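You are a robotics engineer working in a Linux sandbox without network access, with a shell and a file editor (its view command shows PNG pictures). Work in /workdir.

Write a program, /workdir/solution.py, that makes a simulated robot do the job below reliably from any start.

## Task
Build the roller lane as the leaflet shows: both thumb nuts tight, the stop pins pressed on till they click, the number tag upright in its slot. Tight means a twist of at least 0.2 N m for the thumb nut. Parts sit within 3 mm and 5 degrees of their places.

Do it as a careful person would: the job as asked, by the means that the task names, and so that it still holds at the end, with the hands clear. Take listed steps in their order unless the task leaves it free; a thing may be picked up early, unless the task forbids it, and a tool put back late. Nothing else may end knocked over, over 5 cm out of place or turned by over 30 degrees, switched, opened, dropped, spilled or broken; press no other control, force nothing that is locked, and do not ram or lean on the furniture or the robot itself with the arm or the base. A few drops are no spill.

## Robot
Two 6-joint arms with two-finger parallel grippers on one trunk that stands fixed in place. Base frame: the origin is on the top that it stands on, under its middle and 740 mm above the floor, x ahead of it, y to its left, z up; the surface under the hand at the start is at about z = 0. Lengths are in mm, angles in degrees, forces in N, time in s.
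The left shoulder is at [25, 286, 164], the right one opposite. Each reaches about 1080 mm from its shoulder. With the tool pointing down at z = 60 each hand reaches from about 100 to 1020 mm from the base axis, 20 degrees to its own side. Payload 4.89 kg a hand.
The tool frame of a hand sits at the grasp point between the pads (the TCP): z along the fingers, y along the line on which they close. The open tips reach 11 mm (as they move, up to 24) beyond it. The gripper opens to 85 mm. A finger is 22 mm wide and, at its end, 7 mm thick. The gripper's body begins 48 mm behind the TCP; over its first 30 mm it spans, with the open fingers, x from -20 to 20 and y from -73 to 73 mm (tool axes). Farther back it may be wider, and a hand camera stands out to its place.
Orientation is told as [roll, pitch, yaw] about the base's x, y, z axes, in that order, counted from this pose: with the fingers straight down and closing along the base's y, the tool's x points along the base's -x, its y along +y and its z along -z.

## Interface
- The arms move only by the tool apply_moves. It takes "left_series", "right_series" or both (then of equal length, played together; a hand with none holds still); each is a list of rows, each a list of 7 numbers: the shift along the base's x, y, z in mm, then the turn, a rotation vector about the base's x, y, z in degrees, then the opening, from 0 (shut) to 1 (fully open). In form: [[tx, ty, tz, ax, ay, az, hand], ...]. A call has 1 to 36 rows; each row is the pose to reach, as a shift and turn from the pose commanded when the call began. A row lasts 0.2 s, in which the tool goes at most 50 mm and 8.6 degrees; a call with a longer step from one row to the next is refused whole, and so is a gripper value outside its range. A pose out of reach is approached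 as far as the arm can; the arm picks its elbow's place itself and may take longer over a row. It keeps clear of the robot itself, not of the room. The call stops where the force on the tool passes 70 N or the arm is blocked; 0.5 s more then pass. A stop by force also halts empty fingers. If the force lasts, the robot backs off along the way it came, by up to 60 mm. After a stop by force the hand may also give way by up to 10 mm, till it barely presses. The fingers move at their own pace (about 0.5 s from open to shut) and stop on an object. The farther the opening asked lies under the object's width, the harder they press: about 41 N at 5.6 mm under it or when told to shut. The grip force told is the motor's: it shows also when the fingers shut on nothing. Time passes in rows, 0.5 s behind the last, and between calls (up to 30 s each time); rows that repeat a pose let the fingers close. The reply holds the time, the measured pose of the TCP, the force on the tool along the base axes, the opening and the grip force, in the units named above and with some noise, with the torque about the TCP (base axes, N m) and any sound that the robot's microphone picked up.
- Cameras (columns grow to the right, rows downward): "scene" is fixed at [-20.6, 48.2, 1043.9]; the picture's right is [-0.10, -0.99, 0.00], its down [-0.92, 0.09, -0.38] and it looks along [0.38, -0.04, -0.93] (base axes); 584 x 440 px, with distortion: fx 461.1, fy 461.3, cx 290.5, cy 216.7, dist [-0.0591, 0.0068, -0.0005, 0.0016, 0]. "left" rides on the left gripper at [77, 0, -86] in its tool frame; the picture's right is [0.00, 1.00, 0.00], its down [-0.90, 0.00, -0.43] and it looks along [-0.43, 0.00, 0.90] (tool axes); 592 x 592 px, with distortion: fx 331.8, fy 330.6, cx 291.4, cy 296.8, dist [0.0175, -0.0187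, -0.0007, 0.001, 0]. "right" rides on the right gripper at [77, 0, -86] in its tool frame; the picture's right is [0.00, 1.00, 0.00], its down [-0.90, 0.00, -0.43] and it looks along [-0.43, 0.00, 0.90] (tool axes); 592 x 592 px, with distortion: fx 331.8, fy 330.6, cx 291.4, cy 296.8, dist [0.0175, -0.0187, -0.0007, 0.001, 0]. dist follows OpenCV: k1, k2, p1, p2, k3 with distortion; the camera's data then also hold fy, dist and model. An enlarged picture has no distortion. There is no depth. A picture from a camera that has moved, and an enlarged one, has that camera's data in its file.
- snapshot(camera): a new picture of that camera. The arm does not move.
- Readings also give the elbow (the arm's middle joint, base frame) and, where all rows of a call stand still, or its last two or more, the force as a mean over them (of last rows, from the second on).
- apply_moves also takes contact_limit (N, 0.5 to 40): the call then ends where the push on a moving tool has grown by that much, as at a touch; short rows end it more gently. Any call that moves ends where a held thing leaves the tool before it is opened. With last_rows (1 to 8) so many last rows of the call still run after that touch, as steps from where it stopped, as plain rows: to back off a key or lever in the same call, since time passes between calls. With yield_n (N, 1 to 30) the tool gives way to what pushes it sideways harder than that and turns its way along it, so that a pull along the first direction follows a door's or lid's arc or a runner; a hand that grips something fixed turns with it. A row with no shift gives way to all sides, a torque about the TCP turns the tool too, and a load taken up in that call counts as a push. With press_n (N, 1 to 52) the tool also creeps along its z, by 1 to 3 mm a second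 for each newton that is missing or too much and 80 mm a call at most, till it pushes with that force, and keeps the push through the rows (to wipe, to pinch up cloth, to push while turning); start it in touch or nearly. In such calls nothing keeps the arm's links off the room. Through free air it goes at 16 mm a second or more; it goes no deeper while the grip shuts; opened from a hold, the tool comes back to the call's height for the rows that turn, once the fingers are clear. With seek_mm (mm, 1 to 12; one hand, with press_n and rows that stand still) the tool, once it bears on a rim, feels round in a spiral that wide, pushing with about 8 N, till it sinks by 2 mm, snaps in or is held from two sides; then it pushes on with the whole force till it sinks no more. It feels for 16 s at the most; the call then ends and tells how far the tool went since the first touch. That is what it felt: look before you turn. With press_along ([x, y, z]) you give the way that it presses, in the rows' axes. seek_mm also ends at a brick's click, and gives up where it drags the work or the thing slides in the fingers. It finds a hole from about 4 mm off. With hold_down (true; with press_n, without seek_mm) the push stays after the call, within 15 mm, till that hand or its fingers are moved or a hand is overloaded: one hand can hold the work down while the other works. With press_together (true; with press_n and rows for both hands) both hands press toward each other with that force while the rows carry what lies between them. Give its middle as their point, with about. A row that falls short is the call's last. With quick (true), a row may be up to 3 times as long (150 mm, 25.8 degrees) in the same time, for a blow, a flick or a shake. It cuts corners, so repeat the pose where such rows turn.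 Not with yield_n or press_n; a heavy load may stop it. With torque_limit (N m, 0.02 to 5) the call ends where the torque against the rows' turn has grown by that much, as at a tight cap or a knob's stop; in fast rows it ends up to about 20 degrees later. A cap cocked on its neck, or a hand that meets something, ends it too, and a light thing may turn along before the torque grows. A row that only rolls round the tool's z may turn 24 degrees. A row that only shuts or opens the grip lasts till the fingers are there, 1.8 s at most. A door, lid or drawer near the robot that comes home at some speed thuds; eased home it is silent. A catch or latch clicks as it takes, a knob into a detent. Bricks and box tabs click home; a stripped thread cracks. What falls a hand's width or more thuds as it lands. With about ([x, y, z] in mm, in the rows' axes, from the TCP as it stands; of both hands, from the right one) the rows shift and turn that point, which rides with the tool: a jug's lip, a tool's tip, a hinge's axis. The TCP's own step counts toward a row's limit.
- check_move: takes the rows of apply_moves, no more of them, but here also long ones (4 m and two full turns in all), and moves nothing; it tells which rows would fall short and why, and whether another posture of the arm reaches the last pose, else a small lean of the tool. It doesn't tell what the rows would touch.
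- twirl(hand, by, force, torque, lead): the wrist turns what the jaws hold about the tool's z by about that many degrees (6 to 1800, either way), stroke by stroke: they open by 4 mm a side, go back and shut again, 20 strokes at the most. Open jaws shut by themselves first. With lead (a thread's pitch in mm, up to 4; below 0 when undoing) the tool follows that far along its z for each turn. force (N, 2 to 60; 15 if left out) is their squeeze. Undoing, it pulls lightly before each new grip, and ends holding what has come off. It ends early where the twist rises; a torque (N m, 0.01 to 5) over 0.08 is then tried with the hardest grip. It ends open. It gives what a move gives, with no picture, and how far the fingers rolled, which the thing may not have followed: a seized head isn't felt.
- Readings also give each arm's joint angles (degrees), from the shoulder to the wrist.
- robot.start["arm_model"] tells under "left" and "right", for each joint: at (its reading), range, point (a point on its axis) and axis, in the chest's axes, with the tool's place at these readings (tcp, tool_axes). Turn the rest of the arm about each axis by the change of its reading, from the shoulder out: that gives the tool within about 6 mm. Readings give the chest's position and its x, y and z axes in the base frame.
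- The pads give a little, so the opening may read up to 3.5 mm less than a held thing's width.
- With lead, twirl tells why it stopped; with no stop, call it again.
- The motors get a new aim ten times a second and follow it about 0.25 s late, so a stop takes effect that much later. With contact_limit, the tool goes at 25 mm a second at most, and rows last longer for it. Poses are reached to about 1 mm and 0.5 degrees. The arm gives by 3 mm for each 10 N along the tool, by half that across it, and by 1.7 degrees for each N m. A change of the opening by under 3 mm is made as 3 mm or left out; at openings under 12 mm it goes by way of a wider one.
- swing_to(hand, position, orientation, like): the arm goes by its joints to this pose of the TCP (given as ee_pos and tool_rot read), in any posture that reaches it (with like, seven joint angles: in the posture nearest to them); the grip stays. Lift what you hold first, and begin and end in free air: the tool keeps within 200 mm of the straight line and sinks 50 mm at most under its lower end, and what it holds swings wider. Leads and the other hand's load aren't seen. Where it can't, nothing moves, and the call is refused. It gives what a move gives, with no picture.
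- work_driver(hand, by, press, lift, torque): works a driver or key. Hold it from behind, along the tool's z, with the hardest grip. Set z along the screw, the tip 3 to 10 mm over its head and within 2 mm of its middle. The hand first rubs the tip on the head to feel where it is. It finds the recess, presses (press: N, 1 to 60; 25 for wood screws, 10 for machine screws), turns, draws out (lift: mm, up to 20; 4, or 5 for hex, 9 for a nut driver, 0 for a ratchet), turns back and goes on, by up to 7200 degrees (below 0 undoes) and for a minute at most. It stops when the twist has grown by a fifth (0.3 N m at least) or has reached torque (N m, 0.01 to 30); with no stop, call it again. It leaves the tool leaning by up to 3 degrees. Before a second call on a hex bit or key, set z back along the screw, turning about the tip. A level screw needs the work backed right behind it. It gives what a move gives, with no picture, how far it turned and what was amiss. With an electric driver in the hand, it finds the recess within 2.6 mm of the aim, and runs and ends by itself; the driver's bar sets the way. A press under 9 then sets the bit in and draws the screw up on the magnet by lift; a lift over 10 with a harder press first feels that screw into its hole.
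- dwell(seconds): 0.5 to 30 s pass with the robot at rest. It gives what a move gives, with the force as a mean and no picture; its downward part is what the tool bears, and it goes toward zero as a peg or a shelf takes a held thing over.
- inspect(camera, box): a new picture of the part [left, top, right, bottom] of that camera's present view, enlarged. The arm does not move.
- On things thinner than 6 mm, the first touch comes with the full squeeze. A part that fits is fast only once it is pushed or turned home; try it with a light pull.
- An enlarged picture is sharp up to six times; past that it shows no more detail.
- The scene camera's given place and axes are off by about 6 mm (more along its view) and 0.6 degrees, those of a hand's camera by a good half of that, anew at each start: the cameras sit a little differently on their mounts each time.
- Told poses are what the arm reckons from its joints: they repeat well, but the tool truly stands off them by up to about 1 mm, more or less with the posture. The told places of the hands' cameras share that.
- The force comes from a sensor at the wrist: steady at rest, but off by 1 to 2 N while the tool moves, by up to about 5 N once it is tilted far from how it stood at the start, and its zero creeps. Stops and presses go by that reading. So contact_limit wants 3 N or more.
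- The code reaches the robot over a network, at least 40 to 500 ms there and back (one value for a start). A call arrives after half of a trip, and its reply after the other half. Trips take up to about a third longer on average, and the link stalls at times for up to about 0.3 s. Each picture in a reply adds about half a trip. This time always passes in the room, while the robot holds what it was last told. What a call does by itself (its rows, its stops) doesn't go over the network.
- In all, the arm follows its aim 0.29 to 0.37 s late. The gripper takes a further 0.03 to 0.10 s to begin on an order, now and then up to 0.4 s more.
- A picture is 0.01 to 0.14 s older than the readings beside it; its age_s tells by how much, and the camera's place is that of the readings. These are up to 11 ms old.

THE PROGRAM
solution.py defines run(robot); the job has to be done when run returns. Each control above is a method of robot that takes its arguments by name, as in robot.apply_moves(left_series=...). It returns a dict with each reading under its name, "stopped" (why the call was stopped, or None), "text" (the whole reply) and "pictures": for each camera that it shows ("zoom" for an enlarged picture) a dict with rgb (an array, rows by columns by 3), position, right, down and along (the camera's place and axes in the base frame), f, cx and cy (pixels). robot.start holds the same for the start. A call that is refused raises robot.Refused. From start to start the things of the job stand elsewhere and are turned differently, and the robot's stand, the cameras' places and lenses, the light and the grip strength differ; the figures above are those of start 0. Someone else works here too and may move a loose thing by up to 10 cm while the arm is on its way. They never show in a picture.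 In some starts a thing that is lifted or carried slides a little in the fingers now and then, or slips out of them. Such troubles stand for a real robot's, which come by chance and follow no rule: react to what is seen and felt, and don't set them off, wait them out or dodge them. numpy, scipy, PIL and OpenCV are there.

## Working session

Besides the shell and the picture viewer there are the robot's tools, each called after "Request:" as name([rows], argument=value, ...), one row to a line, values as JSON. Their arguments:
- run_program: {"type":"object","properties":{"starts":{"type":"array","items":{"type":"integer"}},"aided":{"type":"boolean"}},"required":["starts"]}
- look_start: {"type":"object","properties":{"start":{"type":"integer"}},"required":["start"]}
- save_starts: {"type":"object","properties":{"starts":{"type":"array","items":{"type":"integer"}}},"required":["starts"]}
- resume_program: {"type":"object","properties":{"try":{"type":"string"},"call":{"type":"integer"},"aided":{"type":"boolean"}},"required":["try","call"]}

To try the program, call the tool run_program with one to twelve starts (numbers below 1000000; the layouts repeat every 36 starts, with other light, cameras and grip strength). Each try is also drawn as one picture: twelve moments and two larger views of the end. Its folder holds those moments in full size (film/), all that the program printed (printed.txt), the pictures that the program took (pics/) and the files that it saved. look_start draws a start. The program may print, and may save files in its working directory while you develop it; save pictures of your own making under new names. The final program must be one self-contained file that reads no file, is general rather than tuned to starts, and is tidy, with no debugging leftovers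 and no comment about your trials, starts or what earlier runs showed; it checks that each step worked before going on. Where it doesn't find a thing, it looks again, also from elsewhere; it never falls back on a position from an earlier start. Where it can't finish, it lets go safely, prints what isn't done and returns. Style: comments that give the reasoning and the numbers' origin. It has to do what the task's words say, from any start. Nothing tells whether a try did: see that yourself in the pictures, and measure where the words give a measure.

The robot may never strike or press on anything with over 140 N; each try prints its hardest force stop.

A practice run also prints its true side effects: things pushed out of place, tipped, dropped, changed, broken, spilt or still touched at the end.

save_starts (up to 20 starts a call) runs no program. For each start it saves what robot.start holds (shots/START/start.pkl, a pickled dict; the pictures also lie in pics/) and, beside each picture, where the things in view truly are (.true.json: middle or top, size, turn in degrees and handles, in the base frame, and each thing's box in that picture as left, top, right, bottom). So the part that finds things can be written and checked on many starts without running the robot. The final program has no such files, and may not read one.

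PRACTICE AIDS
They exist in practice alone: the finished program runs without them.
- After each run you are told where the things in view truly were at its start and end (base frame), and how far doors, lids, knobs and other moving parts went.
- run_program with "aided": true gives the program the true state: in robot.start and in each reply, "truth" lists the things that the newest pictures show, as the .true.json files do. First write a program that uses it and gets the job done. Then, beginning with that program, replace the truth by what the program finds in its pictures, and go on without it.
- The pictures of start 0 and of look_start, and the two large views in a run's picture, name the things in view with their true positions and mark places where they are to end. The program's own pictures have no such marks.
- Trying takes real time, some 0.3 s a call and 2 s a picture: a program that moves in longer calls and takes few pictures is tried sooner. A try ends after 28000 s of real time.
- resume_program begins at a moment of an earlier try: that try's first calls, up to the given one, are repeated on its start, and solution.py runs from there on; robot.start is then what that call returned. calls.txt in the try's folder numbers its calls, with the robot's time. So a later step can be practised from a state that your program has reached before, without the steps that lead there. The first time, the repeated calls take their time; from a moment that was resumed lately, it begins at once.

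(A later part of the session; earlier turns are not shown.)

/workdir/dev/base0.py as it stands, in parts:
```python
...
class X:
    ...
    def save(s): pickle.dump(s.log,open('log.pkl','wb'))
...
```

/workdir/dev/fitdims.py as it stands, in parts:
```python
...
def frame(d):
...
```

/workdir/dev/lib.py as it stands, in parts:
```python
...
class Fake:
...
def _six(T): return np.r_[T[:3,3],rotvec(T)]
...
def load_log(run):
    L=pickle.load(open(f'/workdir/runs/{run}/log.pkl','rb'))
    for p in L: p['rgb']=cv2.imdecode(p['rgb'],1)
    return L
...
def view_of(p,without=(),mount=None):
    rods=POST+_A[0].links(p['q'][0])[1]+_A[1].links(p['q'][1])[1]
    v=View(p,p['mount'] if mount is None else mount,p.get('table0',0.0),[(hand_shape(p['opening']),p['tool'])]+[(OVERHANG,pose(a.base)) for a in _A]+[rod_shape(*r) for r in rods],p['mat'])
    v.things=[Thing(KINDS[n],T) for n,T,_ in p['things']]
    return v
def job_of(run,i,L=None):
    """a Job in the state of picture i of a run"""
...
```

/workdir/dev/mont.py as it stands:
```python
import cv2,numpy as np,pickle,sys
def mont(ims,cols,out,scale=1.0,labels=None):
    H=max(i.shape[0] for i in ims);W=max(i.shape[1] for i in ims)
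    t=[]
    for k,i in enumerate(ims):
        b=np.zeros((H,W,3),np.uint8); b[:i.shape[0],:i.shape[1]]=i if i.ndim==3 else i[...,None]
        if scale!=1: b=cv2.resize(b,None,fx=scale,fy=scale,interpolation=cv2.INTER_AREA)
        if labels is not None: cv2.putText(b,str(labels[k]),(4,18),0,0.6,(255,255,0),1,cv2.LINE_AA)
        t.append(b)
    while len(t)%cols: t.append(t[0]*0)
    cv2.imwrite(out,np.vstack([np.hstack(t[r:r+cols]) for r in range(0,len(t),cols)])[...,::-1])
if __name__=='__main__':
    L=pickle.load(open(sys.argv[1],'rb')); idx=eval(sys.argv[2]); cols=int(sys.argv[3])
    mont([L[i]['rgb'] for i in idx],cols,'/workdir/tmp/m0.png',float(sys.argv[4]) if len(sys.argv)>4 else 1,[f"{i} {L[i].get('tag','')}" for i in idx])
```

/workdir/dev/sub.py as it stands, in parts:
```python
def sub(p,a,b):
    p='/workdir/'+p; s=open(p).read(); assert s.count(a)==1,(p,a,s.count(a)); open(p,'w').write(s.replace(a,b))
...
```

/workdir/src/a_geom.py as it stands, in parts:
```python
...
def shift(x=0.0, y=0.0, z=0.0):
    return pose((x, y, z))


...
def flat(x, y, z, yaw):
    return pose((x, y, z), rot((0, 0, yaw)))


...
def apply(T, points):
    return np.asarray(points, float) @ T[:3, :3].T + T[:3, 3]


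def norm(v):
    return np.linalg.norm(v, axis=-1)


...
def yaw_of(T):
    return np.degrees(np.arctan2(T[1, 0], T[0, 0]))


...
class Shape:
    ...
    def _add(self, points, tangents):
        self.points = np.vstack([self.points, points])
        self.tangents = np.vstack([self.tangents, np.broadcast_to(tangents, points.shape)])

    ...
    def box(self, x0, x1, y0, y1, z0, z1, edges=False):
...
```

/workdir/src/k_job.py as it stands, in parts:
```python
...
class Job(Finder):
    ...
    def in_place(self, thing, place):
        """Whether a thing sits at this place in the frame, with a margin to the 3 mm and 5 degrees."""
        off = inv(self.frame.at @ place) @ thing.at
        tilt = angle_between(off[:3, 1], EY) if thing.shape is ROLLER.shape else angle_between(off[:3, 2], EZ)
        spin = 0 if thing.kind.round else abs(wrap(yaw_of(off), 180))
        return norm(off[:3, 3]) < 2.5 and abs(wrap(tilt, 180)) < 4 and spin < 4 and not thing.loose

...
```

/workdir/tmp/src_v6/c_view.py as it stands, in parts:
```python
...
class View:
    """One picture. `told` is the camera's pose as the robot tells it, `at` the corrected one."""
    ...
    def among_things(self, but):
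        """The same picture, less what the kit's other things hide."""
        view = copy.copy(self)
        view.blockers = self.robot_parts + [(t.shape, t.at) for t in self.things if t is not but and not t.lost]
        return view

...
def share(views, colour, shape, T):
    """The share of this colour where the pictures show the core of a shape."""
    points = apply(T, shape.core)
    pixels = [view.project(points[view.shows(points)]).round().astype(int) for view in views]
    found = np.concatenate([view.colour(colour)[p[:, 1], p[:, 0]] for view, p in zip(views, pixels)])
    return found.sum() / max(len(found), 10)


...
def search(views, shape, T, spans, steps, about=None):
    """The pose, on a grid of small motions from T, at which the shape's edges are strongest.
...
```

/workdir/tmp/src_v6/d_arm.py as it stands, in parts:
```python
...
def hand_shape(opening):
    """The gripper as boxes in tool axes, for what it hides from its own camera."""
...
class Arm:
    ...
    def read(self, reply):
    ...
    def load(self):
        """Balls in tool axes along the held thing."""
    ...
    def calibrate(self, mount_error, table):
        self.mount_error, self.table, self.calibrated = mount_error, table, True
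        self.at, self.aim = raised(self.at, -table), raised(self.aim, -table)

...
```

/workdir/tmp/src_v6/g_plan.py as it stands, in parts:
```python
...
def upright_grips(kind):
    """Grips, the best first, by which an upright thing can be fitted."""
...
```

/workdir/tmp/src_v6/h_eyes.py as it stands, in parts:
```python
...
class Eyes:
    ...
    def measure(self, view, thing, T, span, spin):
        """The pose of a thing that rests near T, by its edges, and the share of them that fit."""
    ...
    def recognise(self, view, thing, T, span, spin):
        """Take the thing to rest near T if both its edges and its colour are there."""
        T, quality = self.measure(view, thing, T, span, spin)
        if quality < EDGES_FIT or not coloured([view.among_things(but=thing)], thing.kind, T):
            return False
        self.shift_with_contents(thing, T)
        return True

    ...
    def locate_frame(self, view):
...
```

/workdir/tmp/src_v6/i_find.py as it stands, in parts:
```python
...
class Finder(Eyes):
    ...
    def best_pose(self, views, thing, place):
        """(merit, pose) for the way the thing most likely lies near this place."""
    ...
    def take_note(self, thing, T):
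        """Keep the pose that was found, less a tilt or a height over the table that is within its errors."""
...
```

View /workdir/tmp/n130.png

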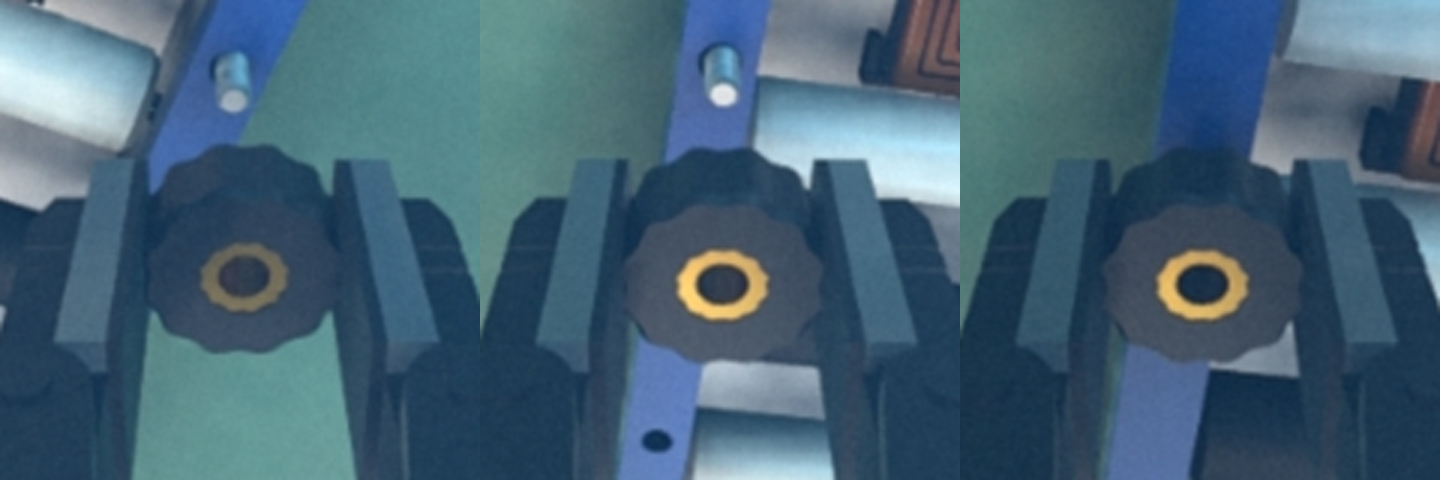

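Request:
resume_program(try="043_start130", call=263, aided=true)

```text
start 130: the program ran to its end; ended at 592 s after 2 calls; force stops 0; side effects: rl nut1 is still touched; picture: runs/046_start130/film.png
truly, at the start (base frame, mm): lane frame middle [314.0, -18.0, 33.0], turned -88.0 degrees; tag reader middle [269.0, 317.0, 8.0], turned 105.0 degrees; lane roller middle [267.0, -296.0, 24.0], turned -89.0 degrees; brake roller middle [271.0, -464.0, 24.0], turned -89.0 degrees; lane roller middle [268.0, -338.0, 24.0], turned -89.0 degrees; lane roller middle [269.0, -380.0, 24.0], turned -89.0 degrees; lane roller middle [270.0, -422.0, 24.0], turned -89.0 degrees; lane roller middle [272.0, -506.0, 24.0], turned -89.0 degrees; guide rail middle [421.0, 7.0, 7.0], turned -89.0 degrees; guide rail middle [485.0, 42.0, 7.0], turned -96.0 degrees; stop bar middle [567.0, 315.0, 6.0], turned 131.0 degrees; number tag middle [389.0, 234.0, 24.0], turned 22.0 degrees; thumb nut middle [476.0, 314.0, 9.0], turned 62.0 degrees; stop pin middle [450.0, 247.0, 11.0], turned -113.0 degrees; thumb nut middle [128.0, 186.0, 9.0], turned -3.0 degrees; stop pin middle [262.0, 379.0, 11.0], turned 76.0 degrees
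truly, at the end (base frame, mm): lane frame middle [313.0, -19.0, 33.0], turned -88.0 degrees; lane roller middle [314.0, -24.0, 35.0], turned -87.0 degrees; brake roller middle [311.0, 23.0, 35.0], turned -87.0 degrees; lane roller middle [310.0, 68.0, 35.0], turned -88.0 degrees; guide rail middle [378.0, -44.0, 47.0], turned -88.0 degrees; guide rail middle [250.0, -49.0, 47.0], turned -88.0 degrees; stop bar middle [567.0, 315.0, 6.0], turned 131.0 degrees; number tag middle [389.0, 234.0, 24.0], turned 22.0 degrees; thumb nut middle [477.0, 313.0, 9.0], turned 61.0 degrees; stop pin middle [450.0, 247.0, 11.0], turned -113.0 degrees; stop pin middle [262.0, 379.0, 11.0], turned 76.0 degrees; tag holder middle [389.0, 234.0, 10.0], turned -68.0 degrees; worn tine middle [356.0, 476.0, 9.0], turned 1.0 degrees; worn tine middle [356.0, 528.0, 9.0], turned -1.0 degrees; clamp nut middle [466.0, 585.0, 9.0], turned 90.0 degrees; clamp plate middle [426.0, 650.0, 5.0], turned -90.0 degrees
clock: 591.4
right_ee_pos: [477.3, 314.1, 28.1]
right_tool_rot: [0.3, 0.0, 45.5]
right_wrist_force: [-0.1, 0.2, 0.9]
right_mean force: [-0.07, 0.12, 0.79]
right_ft_torque: [-0.03, 0.0, 0.0]
right_opening: 25.2
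right_gripper_force: 37.1
right_joint angles: [51.2, 57.9, 0.0, 49.9, 107.8, 89.7, 5.7]
right joints allow a turn about the tool's z of: [170.0, -180.0]
lane frame [313.0, -19.0, 33.0] 0 -88.0
thumb nut [477.0, 313.0, 9.0] 0 61.0
thumb nut [250.0, -49.0, 62.0] 0 4.0
```

```bash
cd /workdir && cat > dev/t45.py <<'EOF'
exec(open('/workdir/dev/lib.py').read())
from PIL import Image
run='043_start135'
L=load_log('044_start135'); J=job_of('044_start135',48,L); a=J.arms[1]; J.arm=a
mat=a.mat
def pv(n,opening):
    f=f'runs/{run}/pics/{n}_right.json'
    p=json.load(open(f)); p['rgb']=cv2.imread(f[:-4]+'png')[...,::-1]; p['position']=np.array(p['position'])
    tool=View(p,table=a.table).told@inv(a.camera)
    a.at=tool; a.opening=opening
    return View(p,a.mount_error,a.table,[(hand_shape(opening),tool)],mat,J.things)
nuts=[t for t in J.things if t.kind is NUT]
for t in J.things:
    if t.placed: t.carrier=J.frame
print([(t.placed,t.at[:3,3]) for t in nuts])
nut=[t for t in nuts if not t.placed][0]
_fit=fit
def fit(views,shape,T,*x,**k):
    R,q=_fit(views,shape,T,*x,**k); print('    fit',round(q,2),R[:3,3],round(yaw_of(R),2)); return R,q
v=pv(329,25.4); nut.at=a.at@inv(upright_grips(NUT)[0].tool); print('329'); J.locate_frame(v)
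place=shift(0,64,54)
nut.at=J.frame.at@place; nut.carrier=J.frame; nut.loose=False; print(nut.at[:3,3])
v=pv(394,39); print('394'); J.locate_frame(v); print(J.recognise(v,nut,nut.at,5,3),J.in_place(nut,place),_six(inv(J.frame.at@place)@nut.at))
print('share',share([v.among_things(but=nut)],'black',NUT.shape,nut.at))
V=[pv(n,39).among_things(but=nut) for n in (396,398,400)]
fit=_fit
q,T=J.best_pose(V,nut,nut.middle); print(q,_six(inv(J.frame.at@place)@T)); J.take_note(nut,T); print(J.in_place(nut,place),_six(inv(J.frame.at@place)@nut.at))
for v in V: print(J.measure(v,J.frame,J.frame.at,4,1)[1],_six(inv(J.frame.at)@J.measure(v,J.frame,J.frame.at,4,1)[0]))
EOF
python3 dev/t45.py
```

```text
[(False, array([151.33,  93.62,  94.98])), (True, array([278.61, 102.37,  54.04]))]
329
    fit 0.68 [215.18  98.18   0.38] 93.9
    fit 0.68 [215.18  98.18   0.38] 93.9
    fit 0.68 [215.18  98.18   0.38] 93.9
[151.33  93.83  54.38]
394
    fit 0.7 [214.8   97.91  -0.18] 94.07
    fit 0.7 [214.8   97.91  -0.18] 94.07
    fit 0.68 [217.47  98.16  -0.  ] 94.09
    fit 0.68 [150.79  93.4   53.95] 94.07
    fit 0.68 [150.79  93.4   53.95] 94.07
    fit 0.68 [150.79  93.4   53.95] 94.07
True True [ 0.05  0.17  0.13  0.    0.   -0.  ]
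share 0.7040646
0.7491907631578545 [-0.8   1.27  0.13  4.06  2.96 14.89]
True [-0.31  0.76  0.1   0.01  0.   14.9 ]
0.6046525225294995 [-0.28 -0.12 -0.53  0.    0.   -0.1 ]
0.8023635322738731 [ 0.19  0.37 -0.02  0.    0.   -0.01]
0.7072889239543977 [0.32 0.43 0.27 0.   0.   0.04]
```

```bash
cd /workdir && cat > dev/t46.py <<'EOF'
exec(open('/workdir/dev/t45.py').read().split("nuts=[t")[0])
nuts=[t for t in J.things if t.kind is NUT]
for t in J.things:
    if t.placed: t.carrier=J.frame
nut=[t for t in nuts if not t.placed][0]
keep=[(t,t.at.copy()) for t in nuts]
for t in nuts: t.lost=True
a.mount_error=np.eye(4); a.table=0.0
J.look_around=lambda *x:[pv(n,0) for n in (230,232,234,236,238)]
J.calibrate(); print('cal',_six(a.mount_error),a.table,J.frame.at[:3,3],yaw_of(J.frame.at))
for t in nuts: t.lost=False
_fit=fit
def fit(views,shape,T,*x,**k):
    R,q=_fit(views,shape,T,*x,**k); print('    fit',round(q,3),R[:3,3],round(yaw_of(R),2)); return R,q
v=pv(329,25.4); nut.at=a.at@inv(upright_grips(NUT)[0].tool); print('329'); J.locate_frame(v)
place=shift(0,64,54)
nut.at=J.frame.at@place; nut.carrier=J.frame; nut.loose=False; print(nut.at[:3,3])
v=pv(394,39); print('394'); J.locate_frame(v); print(J.recognise(v,nut,nut.at,5,3),J.in_place(nut,place),_six(inv(J.frame.at@place)@nut.at))
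EOF
python3 dev/t46.py; cat > dev/t47.py <<'EOF'
exec(open('/workdir/dev/lib.py').read())
rows=[]
for f in sorted(glob.glob('/workdir/runs/0[34]*/log.pkl')):
    run=f.split('/')[-2]
    if int(run[:3])<33: continue
    L=pickle.load(open(f,'rb'))
    for p in L:
        if p['tag'] not in('hover','put','approach'): continue
        F=[x for x in p['fits'] if x[0]=='frame']
        if len(F)!=3: continue
        d=[max(norm(apply(x[1],[(-194,0,0),(150,0,0)])-apply(F[0][1],[(-194,0,0),(150,0,0)]))) for x in F]
        q=[x[2] for x in F]
        rows.append((run,p['i'],p['tag'],q,d))
print(len(rows))
for run,i,tag,q,d in rows:
    for k in (1,2):
        if d[k]>1 and q[k]>q[0]-0.06: print(run,i,tag,k,np.round(q,2),np.round(d,1))
print(np.percentile([r[3][0] for r in rows],[0,1,5,25,50]))
EOF
python3 dev/t47.py
```

```text
cal [-2.24 -1.53 -0.28 -0.03 -0.16 -0.01] -0.32104378932548705 [214.96  98.27   0.  ] 93.81931813660262
329
    fit 0.711 [215.09  98.34   0.47] 93.78
    fit 0.711 [215.09  98.34   0.47] 93.78
    fit 0.711 [215.09  98.34   0.47] 93.78
[151.23  94.12  54.47]
394
    fit 0.685 [215.01  98.    -0.1 ] 93.98
    fit 0.685 [215.01  98.    -0.1 ] 93.98
    fit 0.68 [218.06  98.21  -0.11] 93.92
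    fit 0.678 [150.94  93.71  54.03] 93.98
    fit 0.678 [150.94  93.71  54.03] 93.98
    fit 0.678 [150.94  93.71  54.03] 93.98
True True [ 0.17  0.21  0.13  0.    0.   -0.  ]
634
033_start108 37 hover 1 [0.56 0.55 0.55] [0.  1.6 1.6]
033_start108 37 hover 2 [0.56 0.55 0.55] [0.  1.6 1.6]
033_start116 45 put 1 [0.34 0.34 0.34] [0.  1.3 1.3]
033_start116 45 put 2 [0.34 0.34 0.34] [0.  1.3 1.3]
033_start117 44 put 2 [0.41 0.26 0.72] [0.  4.3 2.1]
033_start117 46 hover 1 [0.37 0.64 0.64] [0. 2. 2.]
033_start117 46 hover 2 [0.37 0.64 0.64] [0. 2. 2.]
033_start142 46 hover 1 [0.55 0.72 0.72] [0.  1.8 1.8]
033_start142 46 hover 2 [0.55 0.72 0.72] [0.  1.8 1.8]
040_start118 37 hover 2 [0.4  0.28 0.35] [0.  5.  1.1]
040_start118 43 hover 1 [0.35 0.4  0.4 ] [0.  1.1 1.1]
040_start118 43 hover 2 [0.35 0.4  0.4 ] [0.  1.1 1.1]
040_start146 53 put 1 [0.45 0.5  0.5 ] [0.  1.8 1.8]
040_start146 53 put 2 [0.45 0.5  0.5 ] [0.  1.8 1.8]
040_start146 55 hover 1 [0.39 0.79 0.79] [0.  3.1 3.1]
040_start146 55 hover 2 [0.39 0.79 0.79] [0.  3.1 3.1]
041_start120 44 put 1 [0.46 0.43 0.43] [0.  1.1 1.1]
041_start120 44 put 2 [0.46 0.43 0.43] [0.  1.1 1.1]
041_start120 46 hover 1 [0.61 0.71 0.71] [0.  1.6 1.6]
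041_start120 46 hover 2 [0.61 0.71 0.71] [0.  1.6 1.6]
041_start122 44 hover 1 [0.55 0.56 0.56] [0.  1.2 1.2]
041_start122 44 hover 2 [0.55 0.56 0.56] [0.  1.2 1.2]
041_start122 47 hover 1 [0.3  0.55 0.55] [0.  2.4 2.4]
041_start122 47 hover 2 [0.3  0.55 0.55] [0.  2.4 2.4]
044_start130 37 hover 1 [0.62 0.59 0.59] [0.  1.9 1.9]
044_start130 37 hover 2 [0.62 0.59 0.59] [0.  1.9 1.9]
[0.3  0.4  0.55 0.67 0.72]
```

```bash
cd /workdir && grep -h "SEEK" runs/0[2-4]*/notes.txt | sed "s/.*SEEK call [0-9]* //" | cut -c1-330 | sort | uniq -c | sort -rn | head -12; echo; for f in runs/0[34]*/notes.txt; do grep -B3 "screw_on" $f | grep "lower proud" | awk '{print $5}'; done | sort -n | tr '\n' ' '
```

```text
      2 ['the right tool went since the first touch: [0.0, -0.2, -0.1]', 'stopped in row 3 (right hand): it sank and bears again, or is held from two sides; the commanded pose is now the measured one']
      2 ['the right tool went since the first touch: [-0.7, -1.9, 0.0]', 'stopped in row 3 (right hand): it sank and bears again, or is held from two sides; the commanded pose is now the measured one']
      1 ['the right tool went since the first touch: [3.0, -0.1, -14.0]', 'stopped in row 3 (right hand): it sank and bears again, or is held from two sides; the commanded pose is now the measured one']
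      1 ['the right tool went since the first touch: [1.4, 0.5, -5.8]', 'stopped in row 3 (right hand): it sank and bears again, or is held from two sides; the commanded pose is now the measured one']
      1 ['the right tool went since the first touch: [1.4, 0.2, -1.7]', 'stopped in row 3 (right hand): it sank and bears again, or is held from two sides; the commanded pose is now the measured one']
      1 ['the right tool went since the first touch: [1.4, -1.7, 0.1]', 'stopped in row 3 (right hand): it sank and bears again, or is held from two sides; the commanded pose is now the measured one']
      1 ['the right tool went since the first touch: [1.1, -0.8, -5.8]', 'stopped in row 3 (right hand): it sank and bears again, or is held from two sides; the commanded pose is now the measured one']
      1 ['the right tool went since the first touch: [1.1, -0.4, -6.1]', 'stopped in row 3 (right hand): it sank and bears again, or is held from two sides; the commanded pose is now the measured one']
      1 ['the right tool went since the first touch: [1.0, 0.3, -6.1]', 'stopped in row 3 (right hand): it sank and bears again, or is held from two sides; the commanded pose is now the measured one']
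      1 ['the right tool went since the first touch: [1.0, -0.9, -5.6]', 'stopped in row 3 (right hand): it sank and bears again, or is held from two sides; the commanded pose is now the measured one']
      1 ['the right tool went since the first touch: [1.0, -0.1, -0.5]', 'stopped in row 3 (right hand): it sank and bears again, or is held from two sides; the commanded pose is now the measured one']
      1 ['the right tool went since the first touch: [0.8, -1.9, -5.9]', 'stopped in row 3 (right hand): it sank and bears again, or is held from two sides; the commanded pose is now the measured one']

5.03 5.13 5.13 5.32 5.38 5.44 5.44 5.58 5.63 5.65 5.67 5.68 5.7 5.72 5.73 5.75 5.75 5.76 5.77 5.79 5.8 5.82 5.85 5.87 5.9 5.91 5.94 5.95 5.97 6.02 6.04 6.05 6.13 6.14 6.15 6.18 6.22 6.22 6.25 6.26 6.28 6.29 6.29 6.32 6.32 6.32 6.38 6.4 6.43 6.44 6.45 6.54 6.59 6.79 6.99 
```

```bash
cd /workdir && cat > dev/t48.py <<'EOF'
exec(open('/workdir/dev/lib.py').read())
from PIL import Image
cases=[('040_start146',53),('040_start146',55),('041_start122',47),('033_start117',44),('040_start118',37),('041_start120',44)]
ims=[]
for run,i in cases:
    L=load_log(run); p=L[i]
    im=cv2.resize(p['rgb'],None,fx=1,fy=1).copy()
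    F=[x for x in p['fits'] if x[0]=='frame']
    best=max(F,key=lambda x:x[2])
    for u in best[3]: cv2.circle(im,tuple(np.int32(u.round())),1,(255,0,0),-1)
    cv2.putText(im,f'{run} {i} {p["tag"]} {best[2]:.2f}',(4,16),0,.55,(255,255,0),1)
    ims.append(cv2.resize(im[:440],None,fx=1.1,fy=1.1))
    print(run,[ (q['i'],q['tag'],np.round(max([x for x in q['fits'] if x[0]=='frame'],key=lambda x:x[2])[1][:2,3],1).tolist(),round(yaw_of(max([x for x in q['fits'] if x[0]=='frame'],key=lambda x:x[2])[1]),2)) for q in L[i-4:i+5] if any(x[0]=='frame' for x in q['fits'])])
Image.fromarray(np.vstack([np.hstack(ims[k:k+2]) for k in (0,2,4)])).save('tmp/fr.png')
EOF
python3 dev/t48.py
```

```text
040_start146 [(49, 'hover', [296.2, -321.9], np.float64(-88.29)), (50, 'put', [296.4, -321.8], np.float64(-88.27)), (52, 'hover', [296.2, -321.9], np.float64(-88.34)), (53, 'put', [297.5, -321.5], np.float64(-88.48)), (55, 'hover', [295.7, -321.0], np.float64(-88.51)), (56, 'put', [296.0, -321.2], np.float64(-88.44))]
040_start146 [(52, 'hover', [296.2, -321.9], np.float64(-88.34)), (53, 'put', [297.5, -321.5], np.float64(-88.48)), (55, 'hover', [295.7, -321.0], np.float64(-88.51)), (56, 'put', [296.0, -321.2], np.float64(-88.44)), (58, 'hover', [296.1, -321.6], np.float64(-88.35)), (59, 'put', [295.9, -321.6], np.float64(-88.39))]
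041_start122 [(44, 'hover', [189.0, -34.2], np.float64(-79.53)), (45, 'put', [189.2, -34.7], np.float64(-79.28)), (47, 'hover', [187.2, -35.4], np.float64(-79.63)), (48, 'put', [187.4, -35.4], np.float64(-79.63)), (50, 'hover', [188.9, -35.5], np.float64(-79.64)), (51, 'put', [188.9, -35.3], np.float64(-79.6))]
033_start117 [(40, 'hover', [235.0, 25.9], np.float64(83.0)), (41, 'put', [235.1, 26.1], np.float64(83.01)), (43, 'hover', [235.3, 25.5], np.float64(83.1)), (44, 'put', [233.0, 24.2], np.float64(83.36)), (46, 'hover', [234.8, 25.6], np.float64(83.19)), (47, 'put', [234.6, 25.6], np.float64(83.3))]
040_start118 [(34, 'hover', [215.0, 118.0], np.float64(78.44)), (35, 'put', [215.1, 117.8], np.float64(78.45)), (37, 'hover', [215.2, 117.6], np.float64(79.01)), (38, 'put', [215.4, 118.3], np.float64(79.07)), (40, 'hover', [215.3, 118.0], np.float64(78.55)), (41, 'put', [214.9, 118.0], np.float64(78.62))]
041_start120 [(40, 'hover', [215.1, 117.2], np.float64(102.59)), (41, 'put', [215.3, 116.3], np.float64(102.63)), (43, 'hover', [215.1, 117.2], np.float64(102.6)), (44, 'put', [215.7, 116.9], np.float64(102.98)), (46, 'hover', [213.7, 116.7], np.float64(102.94)), (47, 'put', [213.6, 117.0], np.float64(102.86))]
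```

View /workdir/tmp/fr.png

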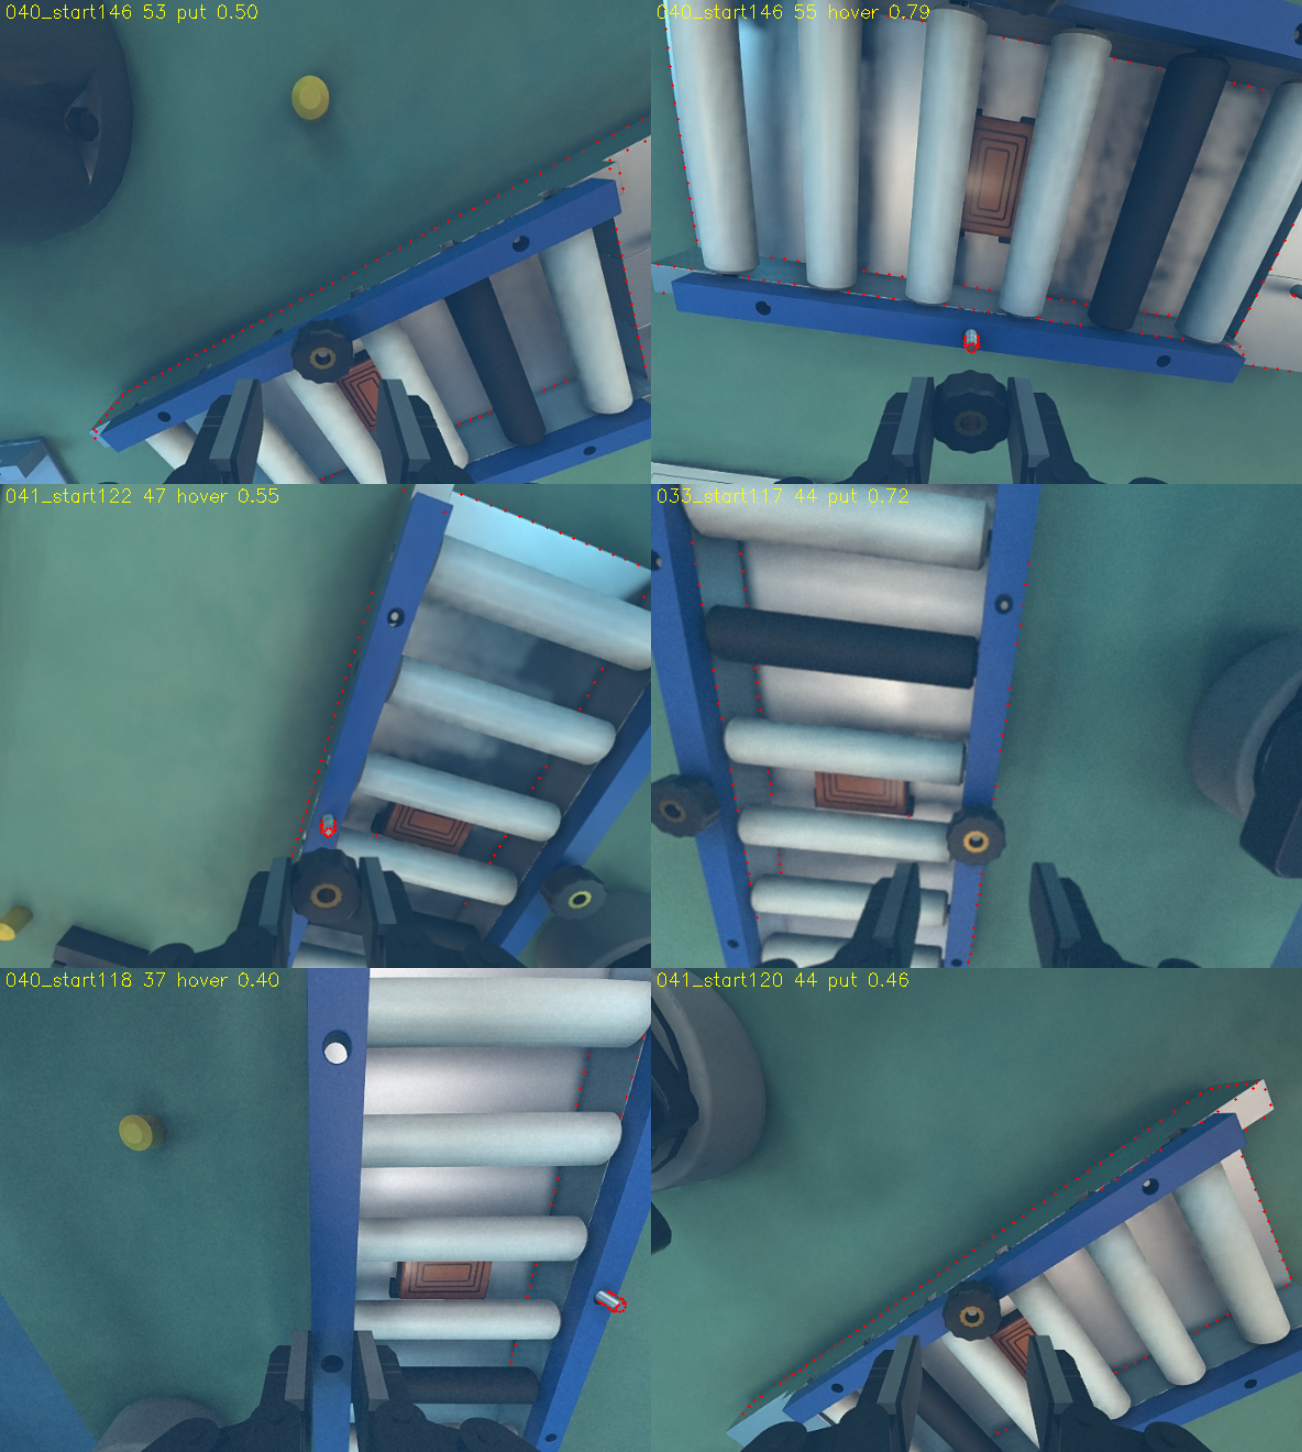

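```bash
cd /workdir && cp -r src tmp/src_v6b 2>/dev/null; python3 - <<'EOF'
import glob,re
import numpy as np
for f in sorted(glob.glob('/workdir/runs/0[2-4]*/notes.txt')):
    kind=None
    for l in open(f):
        m=re.search(r'choose ===== (\w+ \w+)',l)
        if m: kind=m.group(1)
        m=re.search(r'in_hand #(\d+) \[(.*?)\] \[(.*?)\](.*)',l)
        if m:
            v=np.array(m.group(3).split(),float)
            if abs(v[2])>1.5 or abs(v[3:]).max()>2.5 or (abs(v[1])>1.8 and kind in('thumb nut','stop pin')) or abs(v[1])>4: print(f.split('/')[-2],kind,'#'+m.group(1),m.group(2),v.round(1),m.group(4))
EOF
```

```text
024_start10 brake roller #16 0.37, 0.48, 0.34 [-0.3 -1.2 -5.8 10.4  0.  -0.1]  err [ 0.5  0.3 -6.1]
024_start10 lane roller #28 0.38, 0.54, 0.38 [-0.6  0.5 -5.1  9.2  0.1  0.3]  err [ 1.   0.7 -4.5]
024_start10 lane roller #35 0.46, 0.58, 0.38 [-0.6 -0.4 -3.8  8.9  0.  -0. ]  err [ 0.5  0.8 -3.6]
024_start10 number tag #84 0.65, 0.8, 0.64 [-1.  14.8 -7.2 13.7  0.3  0.4]  err [10.1 -1.5 -8.3]
024_start12 tag reader #13 0.75, 0.89, 0.86 [ 1.   0.9 -3.4  1.4  0.1  0.2]  err [ 0.9 -1.3 -0.2]
024_start12 stop pin #49 0.66, 0.66, 0.66 [ 0.4  1.9 -0.6  0.  -0.2 -0.3]  err [ 1.4 -1.2 -1. ]
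024_start12 number tag #55 0.23, 0.8, 0.5 [ 1.5 -1.5 -7.5 14.4 -0.2  0.1]  err [-3.9 -1.9 -7.7]
024_start12 number tag #58 0.47, 0.75, 0.68 [ 1.3  2.4 -7.1 13.9 -0.5  0. ]  err [ -3.5  -2.  -14.4]
024_start13 thumb nut #42 0.73, 0.73, 0.74 [-0.3  1.   2.7 -0.3 -0.4  0.3]  err [-0.7  0.1 -0.3]
024_start15 number tag #55 0.67, 0.68, 0.82 [ -0.2 -19.9  -0.   -0.1  -0.2  -0.4]  err [-20.3   1.1  -0.2]
024_start15 number tag #56 0.37, 0.52, 0.34 [ -0.3 -21.5  -8.3   8.6  -0.1  -0.4]  err [-24.9   1.   -9.2]
024_start15 number tag #57 0.75, 0.89, 0.73 [  0.2 -27.2  -3.9  12.2  -0.1  -0.7]  err [-31.9   1.9   0.1]
024_start15 number tag #58 0.72, 0.84, 0.72 [ -0.1 -27.1  -6.9  13.2  -0.1  -0.7]  err [-33.3   1.9  -0.8]
024_start15 number tag #59 0.47, 0.48, 0.63 [-0.7 -7.4 -2.5 13.3 -0.1 -0.4]  err [ -1.  -13.3  -0.5]
024_start15 number tag #64 0.64, 0.71, 0.75 [ -0.3 -18.5  -0.5  -0.2   0.   -0.1]  err [-21.6   1.5   3. ]
024_start15 number tag #69 0.6, 0.77, 0.62 [ 0.1 -4.4 -6.3  5.7 -0.   0.1]  err [-9.1  0.2 -3. ]
024_start15 number tag #70 0.59, 0.51, 0.6 [-0.2 -7.7 -6.6  5.7 -0.   0.1]  err [-12.    0.2  -2.3]
024_start15 number tag #71 0.53, 0.75, 0.8 [-0.7  8.1 -9.6 18.2 -0.   0.2]  err [-0.9 -1.7 -7.6]
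024_start17 brake roller #16 0.13, 0.46, 0.2 [  0.1   5.4   7.7 -14.5   0.2  -0.5]  err [-4.2 -0.1  4.8]
024_start17 brake roller #17 0.45, 0.68, 0.47 [  0.1   0.3   3.  -20.8   0.1  -0.4]  err [0.9 0.1 0.4]
024_start19 stop bar #50 0.2, 0.36, 0.28 [ 0.4 -5.6 -6.2 -1.7  0.2 -0.3]  err [-1.9  1.4 12.5]
024_start19 stop bar #51 0.18, 0.47, 0.31 [  0.2  -4.5 -14.2 -17.2   0.1  -0.3]  err [-2.2  0.6 -1.5]
024_start2 stop pin #57 0.37, 0.69, 0.52 [ 0.6 -5.4 -6.4 -1.5  0.1  0. ]  err [-1.1  1.   0.1]
024_start6 tag reader #13 0.58, 0.93, 0.76 [ 0.2  1.4 -5.4  0.6  0.1  0.2]  err [ 1.2 -0.5 -1. ]
027_start17 brake roller #24 0.59, 0.69, 0.68 [-0.2 -0.4 -0.5 -2.7  0.   0.2]  err [-0.2  0.2 -0.7]
030_start22 brake roller #16 0.7, 0.8, 0.77 [ 0.9 -1.6 -0.5  2.5 -0.2 -0.2]  
030_start23 guide rail #44 0.7, 0.93, 0.93 [-0.8 -0.6 -2.2 -0.2  0.1  0.1]  
030_start25 lane roller #19 0.59, 0.73, 0.73 [-0.1 -0.6  2.5  7.5 -0.1 -0.3]  
031_start26 stop pin #54 0.5, 0.51, 0.51 [ 0.7  2.4  0.1 -0.2  0.2 -0.1]  
031_start31 stop bar #46 0.52, 0.9, 0.9 [-0.6  0.6 -4.4 -4.   0.2 -0.3]  
031_start33 stop bar #46 0.47, 0.43, 0.45 [-1.2  4.3 -0.9 -0.1 -0.2 -0.5]  
032_start34 stop bar #20 0.57, 0.97, 0.97 [ 0.1  1.6 -4.4  0.5  0.1  0.1]  err [ 1.3 -0.3 -0.5]
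033_start109 tag reader #20 0.51, 0.84, 0.86 [-0.8 -0.3 -4.5  2.   0.2  0. ]  
033_start113 tag reader #13 0.79, 0.9, 0.9 [-0.   0.6 -3.1 -0.5  0.   0.2]  
037_start8 lane roller #73 0.81, 0.83, 0.83 [ 0.1  0.8  1.8 -0.   0.1 -0. ]  
039_start8 guide rail #25 0.96, 0.95, 0.94 [ 0.6  0.3  2.3 -0.1  0.1  0.1]  
041_start121 guide rail #41 0.94, 0.93, 0.93 [ 0.4  0.7 -1.7 -0.1  0.2 -0.1]  
```

```bash
cd /workdir && grep -n "placed\|FRAME\b\|\.loose\|carrier" src/*.py | cut -c1-170; grep -n "placed" dev/*.py | cut -c1-60
```

```text
src/b_parts.py:112:FRAME, TRAY, TAG_HOLDER = frame_shape(), trough_shape(-125, 125, TRAY_SLOTS, 58, 6, 28), tag_holder_shape()
src/b_parts.py:144:        self.placed = False
src/b_parts.py:145:        self.loose = kind in (NUT, PIN)  # it has yet to be tightened or pressed on
src/b_parts.py:149:        self.carrier = None  # the tray, holder or frame that it sits in
src/b_parts.py:164:LANE = Kind("frame", FRAME, "solid", (355, 142), 20)
src/b_parts.py:191:def seats_in(carrier, kind):
src/b_parts.py:193:    if carrier is LANE:
src/b_parts.py:195:    if carrier is ROLLER_TRAY and kind.shape is ROLLER.shape:
src/b_parts.py:196:        return [shift(x, 0, carrier.holds) for x in TRAY_SLOTS]
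src/b_parts.py:197:    return [shift(0, 0, carrier.holds)] if (carrier, kind) == (HOLDER, TAG) else []
src/h_eyes.py:135:    def fill(self, carrier, contents):
src/h_eyes.py:137:            self.things.append(Thing(kind, carrier.at @ place))
src/h_eyes.py:138:            self.things[-1].carrier = carrier
src/h_eyes.py:140:    def shift_with_contents(self, carrier, T):
src/h_eyes.py:142:            if thing.carrier is carrier:
src/h_eyes.py:143:                thing.at = T @ inv(carrier.at) @ thing.at
src/h_eyes.py:144:        carrier.at = T
src/h_eyes.py:181:            T, _ = search([view], FRAME, self.frame.at, (15, 15, 20, 0, 0, 2), (3, 3, 4, 1, 1, 1))
src/h_eyes.py:182:            T, quality = fit([view], FRAME, T, (4, 4, 6, 0.5, 0.5, 1), (3, 2, 1.2, 0.8))
src/h_eyes.py:185:                matches.append(view.match(FRAME, T, 1.0))
src/h_eyes.py:201:                matches = [view.match(FRAME, self.frame.at @ nudge(values[6:]), reach / 2) for view in views]
src/h_eyes.py:227:        if thing.carrier:
src/h_eyes.py:228:            self.locate(view, thing.carrier)
src/h_eyes.py:229:        if self.recognise(view, thing, thing.at, *((5, 2) if thing.carrier or thing.examined else (12, 12))):
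src/h_eyes.py:240:        elif sum(self.measure(view, t, t.at, 1, 0)[1] > 2 * EDGES_FIT for t in self.things if t.placed) < 2:
src/i_find.py:120:        return [t for t in self.things if thing not in (t, t.carrier) and not t.lost]
src/i_find.py:223:        thing.lost, thing.examined, thing.carrier = False, True, None
src/k_job.py:25:        things = [t for t in self.things if t.kind is kind and not t.placed]
src/k_job.py:30:            unsure = [t for t in things if not t.examined and not t.carrier]
src/k_job.py:106:        thing.carrier, thing.examined = None, False
src/k_job.py:239:        thing.at, thing.carrier, thing.loose = self.frame.at @ place, self.frame, False
src/k_job.py:250:        return norm(off[:3, 3]) < 2.5 and abs(wrap(tilt, 180)) < 4 and spin < 4 and not thing.loose
src/k_job.py:272:                    if thing.kind is kind and not thing.placed and self.in_place(thing, place):
src/k_job.py:273:                        thing.placed, thing.carrier = True, self.frame
dev/lib.py:77:    for t,(n,T,pl) in zip(J.things,p['things']
dev/t36.py:6:        G=J.frame.at@goal; c=[t for t in room.t
dev/t36.py:14:        th.at=G; th.placed=True
dev/t41.py:4:    print(run,i,'frame',J.measure(v,J.frame,J.f
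dev/t41.py:6:        print('   moved',d,[round(J.measure(v,t
dev/t43.py:8:for t_ in J.things: t_.placed=False
dev/t45.py:14:    if t.placed: t.carrier=J.frame
dev/t45.py:15:print([(t.placed,t.at[:3,3]) for t in nuts])
dev/t45.py:16:nut=[t for t in nuts if not t.placed][0]
dev/t46.py:4:    if t.placed: t.carrier=J.frame
dev/t46.py:5:nut=[t for t in nuts if not t.placed][0]
dev/t6.py:5:        G=room.frame.at@goal; c=[t for t in room
dev/t6.py:14:        th.at=G; th.placed=True
dev/tail.py:28:        things=[(t.kind.name,t.at.copy(),t.pl
dev/x2.py:22:        thing.lost=False; thing.placed=True; th
dev/x2.py:30:            if t.lost: t.lost=False; t.placed=T
dev/x4.py:32:        t=self.arm.thing; self.hover(self.frame
dev/x4.py:41:            if t.lost: t.lost=False; t.placed=T
dev/x7.py:18:    others=[o for o in job.things if o.kind is 
dev/x7.py:19:    for o in others: o.placed=True
dev/x7.py:21:    for o in others: o.placed=False
```

```bash
cd /workdir && python3 - <<'EOF'
exec(open('/workdir/dev/sub.py').read())
import inspect
print(open('/workdir/dev/sub.py').read())
EOF
grep -n "def drum" -A8 src/a_geom.py | head -20; ls src
```

```text
def sub(p,a,b):
    p='/workdir/'+p; s=open(p).read(); assert s.count(a)==1,(p,a,s.count(a)); open(p,'w').write(s.replace(a,b))
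def between(p,a,b,new):
    p='/workdir/'+p; s=open(p).read(); i=s.index(a); j=s.index(b,i) if b else len(s); open(p,'w').write(s[:i]+new+s[j:])

159:    def drum(self, middle, length, radius, axis=2, outlines=True):
160-        self.drums.append((axis, np.array(middle, float), length / 2, radius))
161-        half = np.where(np.arange(3) == axis, length / 2, radius)
162-        self._enclose(middle - half, middle + half)
163-        if outlines:
164-            self.tubes.append(self.drums[-1])
165-
166-    @property
167-    def middle(self):
a_geom.py
b_parts.py
c_view.py
d_arm.py
f_room.py
g_plan.py
h_eyes.py
i_find.py
k_job.py
```

```bash
cd /workdir && python3 - <<'EOF'
exec(open('/workdir/dev/sub.py').read())
sub('src/a_geom.py','''            self.tubes.append(self.drums[-1])

''','''            self.tubes.append(self.drums[-1])

    def joined(self, other, T):
        """A new shape of this one and another, which sits square to it at pose T."""
        s = copy.deepcopy(self)
        s._add(apply(T, other.points), other.tangents @ T[:3, :3].T)
        for corners in other.boxes:
            s.box(*apply(T, corners).T.ravel())
        for drum in other.drums:
            axis, middle, half, radius = drum
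            s.drum(apply(T, middle), 2 * half, radius, abs(T[:3, axis]).argmax(), any(drum is d for d in other.tubes))
        return s

''')
EOF
cat > dev/t49.py <<'EOF'
exec(open('/workdir/dev/lib.py').read())
# frame alone against frame with its parts, on all logged hover and put pictures
res={}
def steps_done(p): return sum(pl for _,_,pl in p['things'])
SH=[FRAME]
for kind,place in STEPS: SH.append(SH[-1].joined(kind.shape,place))
J=Job(Fake(0))
for run in sys.argv[1:]:
    L=load_log(run); rows=[]
    for p in L:
        F=[x for x in p['fits'] if x[0]=='frame']
        if p['tag'] not in('hover','put') or len(F)!=3: continue
        old=max(F,key=lambda x:x[2]); n=steps_done(p)
        v=view_of(p); v.things=[t for t,(_,_,pl) in zip(v.things,p['things']) if not pl]
        fr=next(t for t in v.things if t.kind is LANE); fr.shape=SH[n]
        if p['held']: pass
        t0=time.process_time()
        T,q=J.measure(v,fr,flat(*fr.at[:2,3],0,yaw_of(fr.at)),4,1)
        at=STEPS[min(n,14)][1][:3,3]
        rows.append((p['i'],p['tag'],p['hand'],n,old[1],old[2],T,q,at,time.process_time()-t0))
    res[run]=rows
pickle.dump(res,open('/workdir/tmp/t49_%s.pkl'%sys.argv[1],'wb'))
EOF
ls -d runs/04[014]_* runs/033_* | while read d; do [ -f $d/log.pkl ] && basename $d; done | xargs -n 6 -P 3 python3 dev/t49.py; cat > dev/t50.py <<'EOF'
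exec(open('/workdir/dev/lib.py').read())
res={}
for f in glob.glob('/workdir/tmp/t49_*.pkl'): res.update(pickle.load(open(f,'rb')))
E={}
for run,rows in sorted(res.items()):
    for k,(i,tag,hand,n,To,qo,Tn,qn,at,cpu) in enumerate(rows):
        # reference: the median of the neighbouring pictures of the same hand, both methods
        nb=[r for j,r in enumerate(rows) if r[2]==hand and 0<abs(j-k)<=4]
        if len(nb)<3: continue
        ref=np.median([apply(r[m],at) for r in nb for m in (4,6)],0)
        eo,en=norm((apply(To,at)-ref)[:2]),norm((apply(Tn,at)-ref)[:2])
        E.setdefault(STEPS[min(n,14)][0].name,[]).append((eo,en,qo,qn,cpu))
        if en>1.1: print(run,i,tag,n,'old %.1f %.2f new %.1f %.2f'%(eo,qo,en,qn))
for k,e in E.items():
    e=np.array(e); print(k.ljust(13),len(e),'old',np.percentile(e[:,0],[50,90,100]),'new',np.percentile(e[:,1],[50,90,100]),'q min',e[:,2].min().round(2),e[:,3].min().round(2),'cpu',e[:,4].max().round(2))
EOF
python3 dev/t50.py
```

```text
040_start118 44 put 10 old 1.1 0.65 new 1.2 0.73
040_start119 44 put 10 old 1.4 0.73 new 1.1 0.65
040_start147 48 hover 10 old 1.1 0.80 new 1.2 0.68
041_start122 47 hover 10 old 1.3 0.55 new 1.4 0.58
041_start124 31 hover 6 old 1.4 0.77 new 1.3 0.61
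041_start124 32 put 6 old 1.3 0.74 new 1.2 0.59
044_start135 48 hover 10 old 0.9 0.76 new 1.1 0.60
tag reader    44 old [0.26 0.52 0.82] new [0.26 0.52 0.82] q min 0.6 0.6 cpu 0.3
brake roller  44 old [0.2  0.36 0.92] new [0.19 0.4  0.94] q min 0.67 0.62 cpu 0.35
lane roller   218 old [0.21 0.44 1.36] new [0.21 0.43 1.28] q min 0.55 0.56 cpu 0.44
guide rail    82 old [0.4  0.82 1.57] new [0.36 0.8  1.04] q min 0.39 0.5 cpu 0.51
thumb nut     80 old [0.63 1.13 2.52] new [0.46 1.   1.4 ] q min 0.33 0.52 cpu 0.54
stop bar      40 old [0.34 0.69 0.94] new [0.35 0.64 0.84] q min 0.61 0.57 cpu 0.52
stop pin      80 old [0.27 0.52 1.01] new [0.28 0.52 0.83] q min 0.57 0.56 cpu 0.61
number tag    38 old [0.33 0.62 0.94] new [0.33 0.64 0.99] q min 0.56 0.57 cpu 0.58
```

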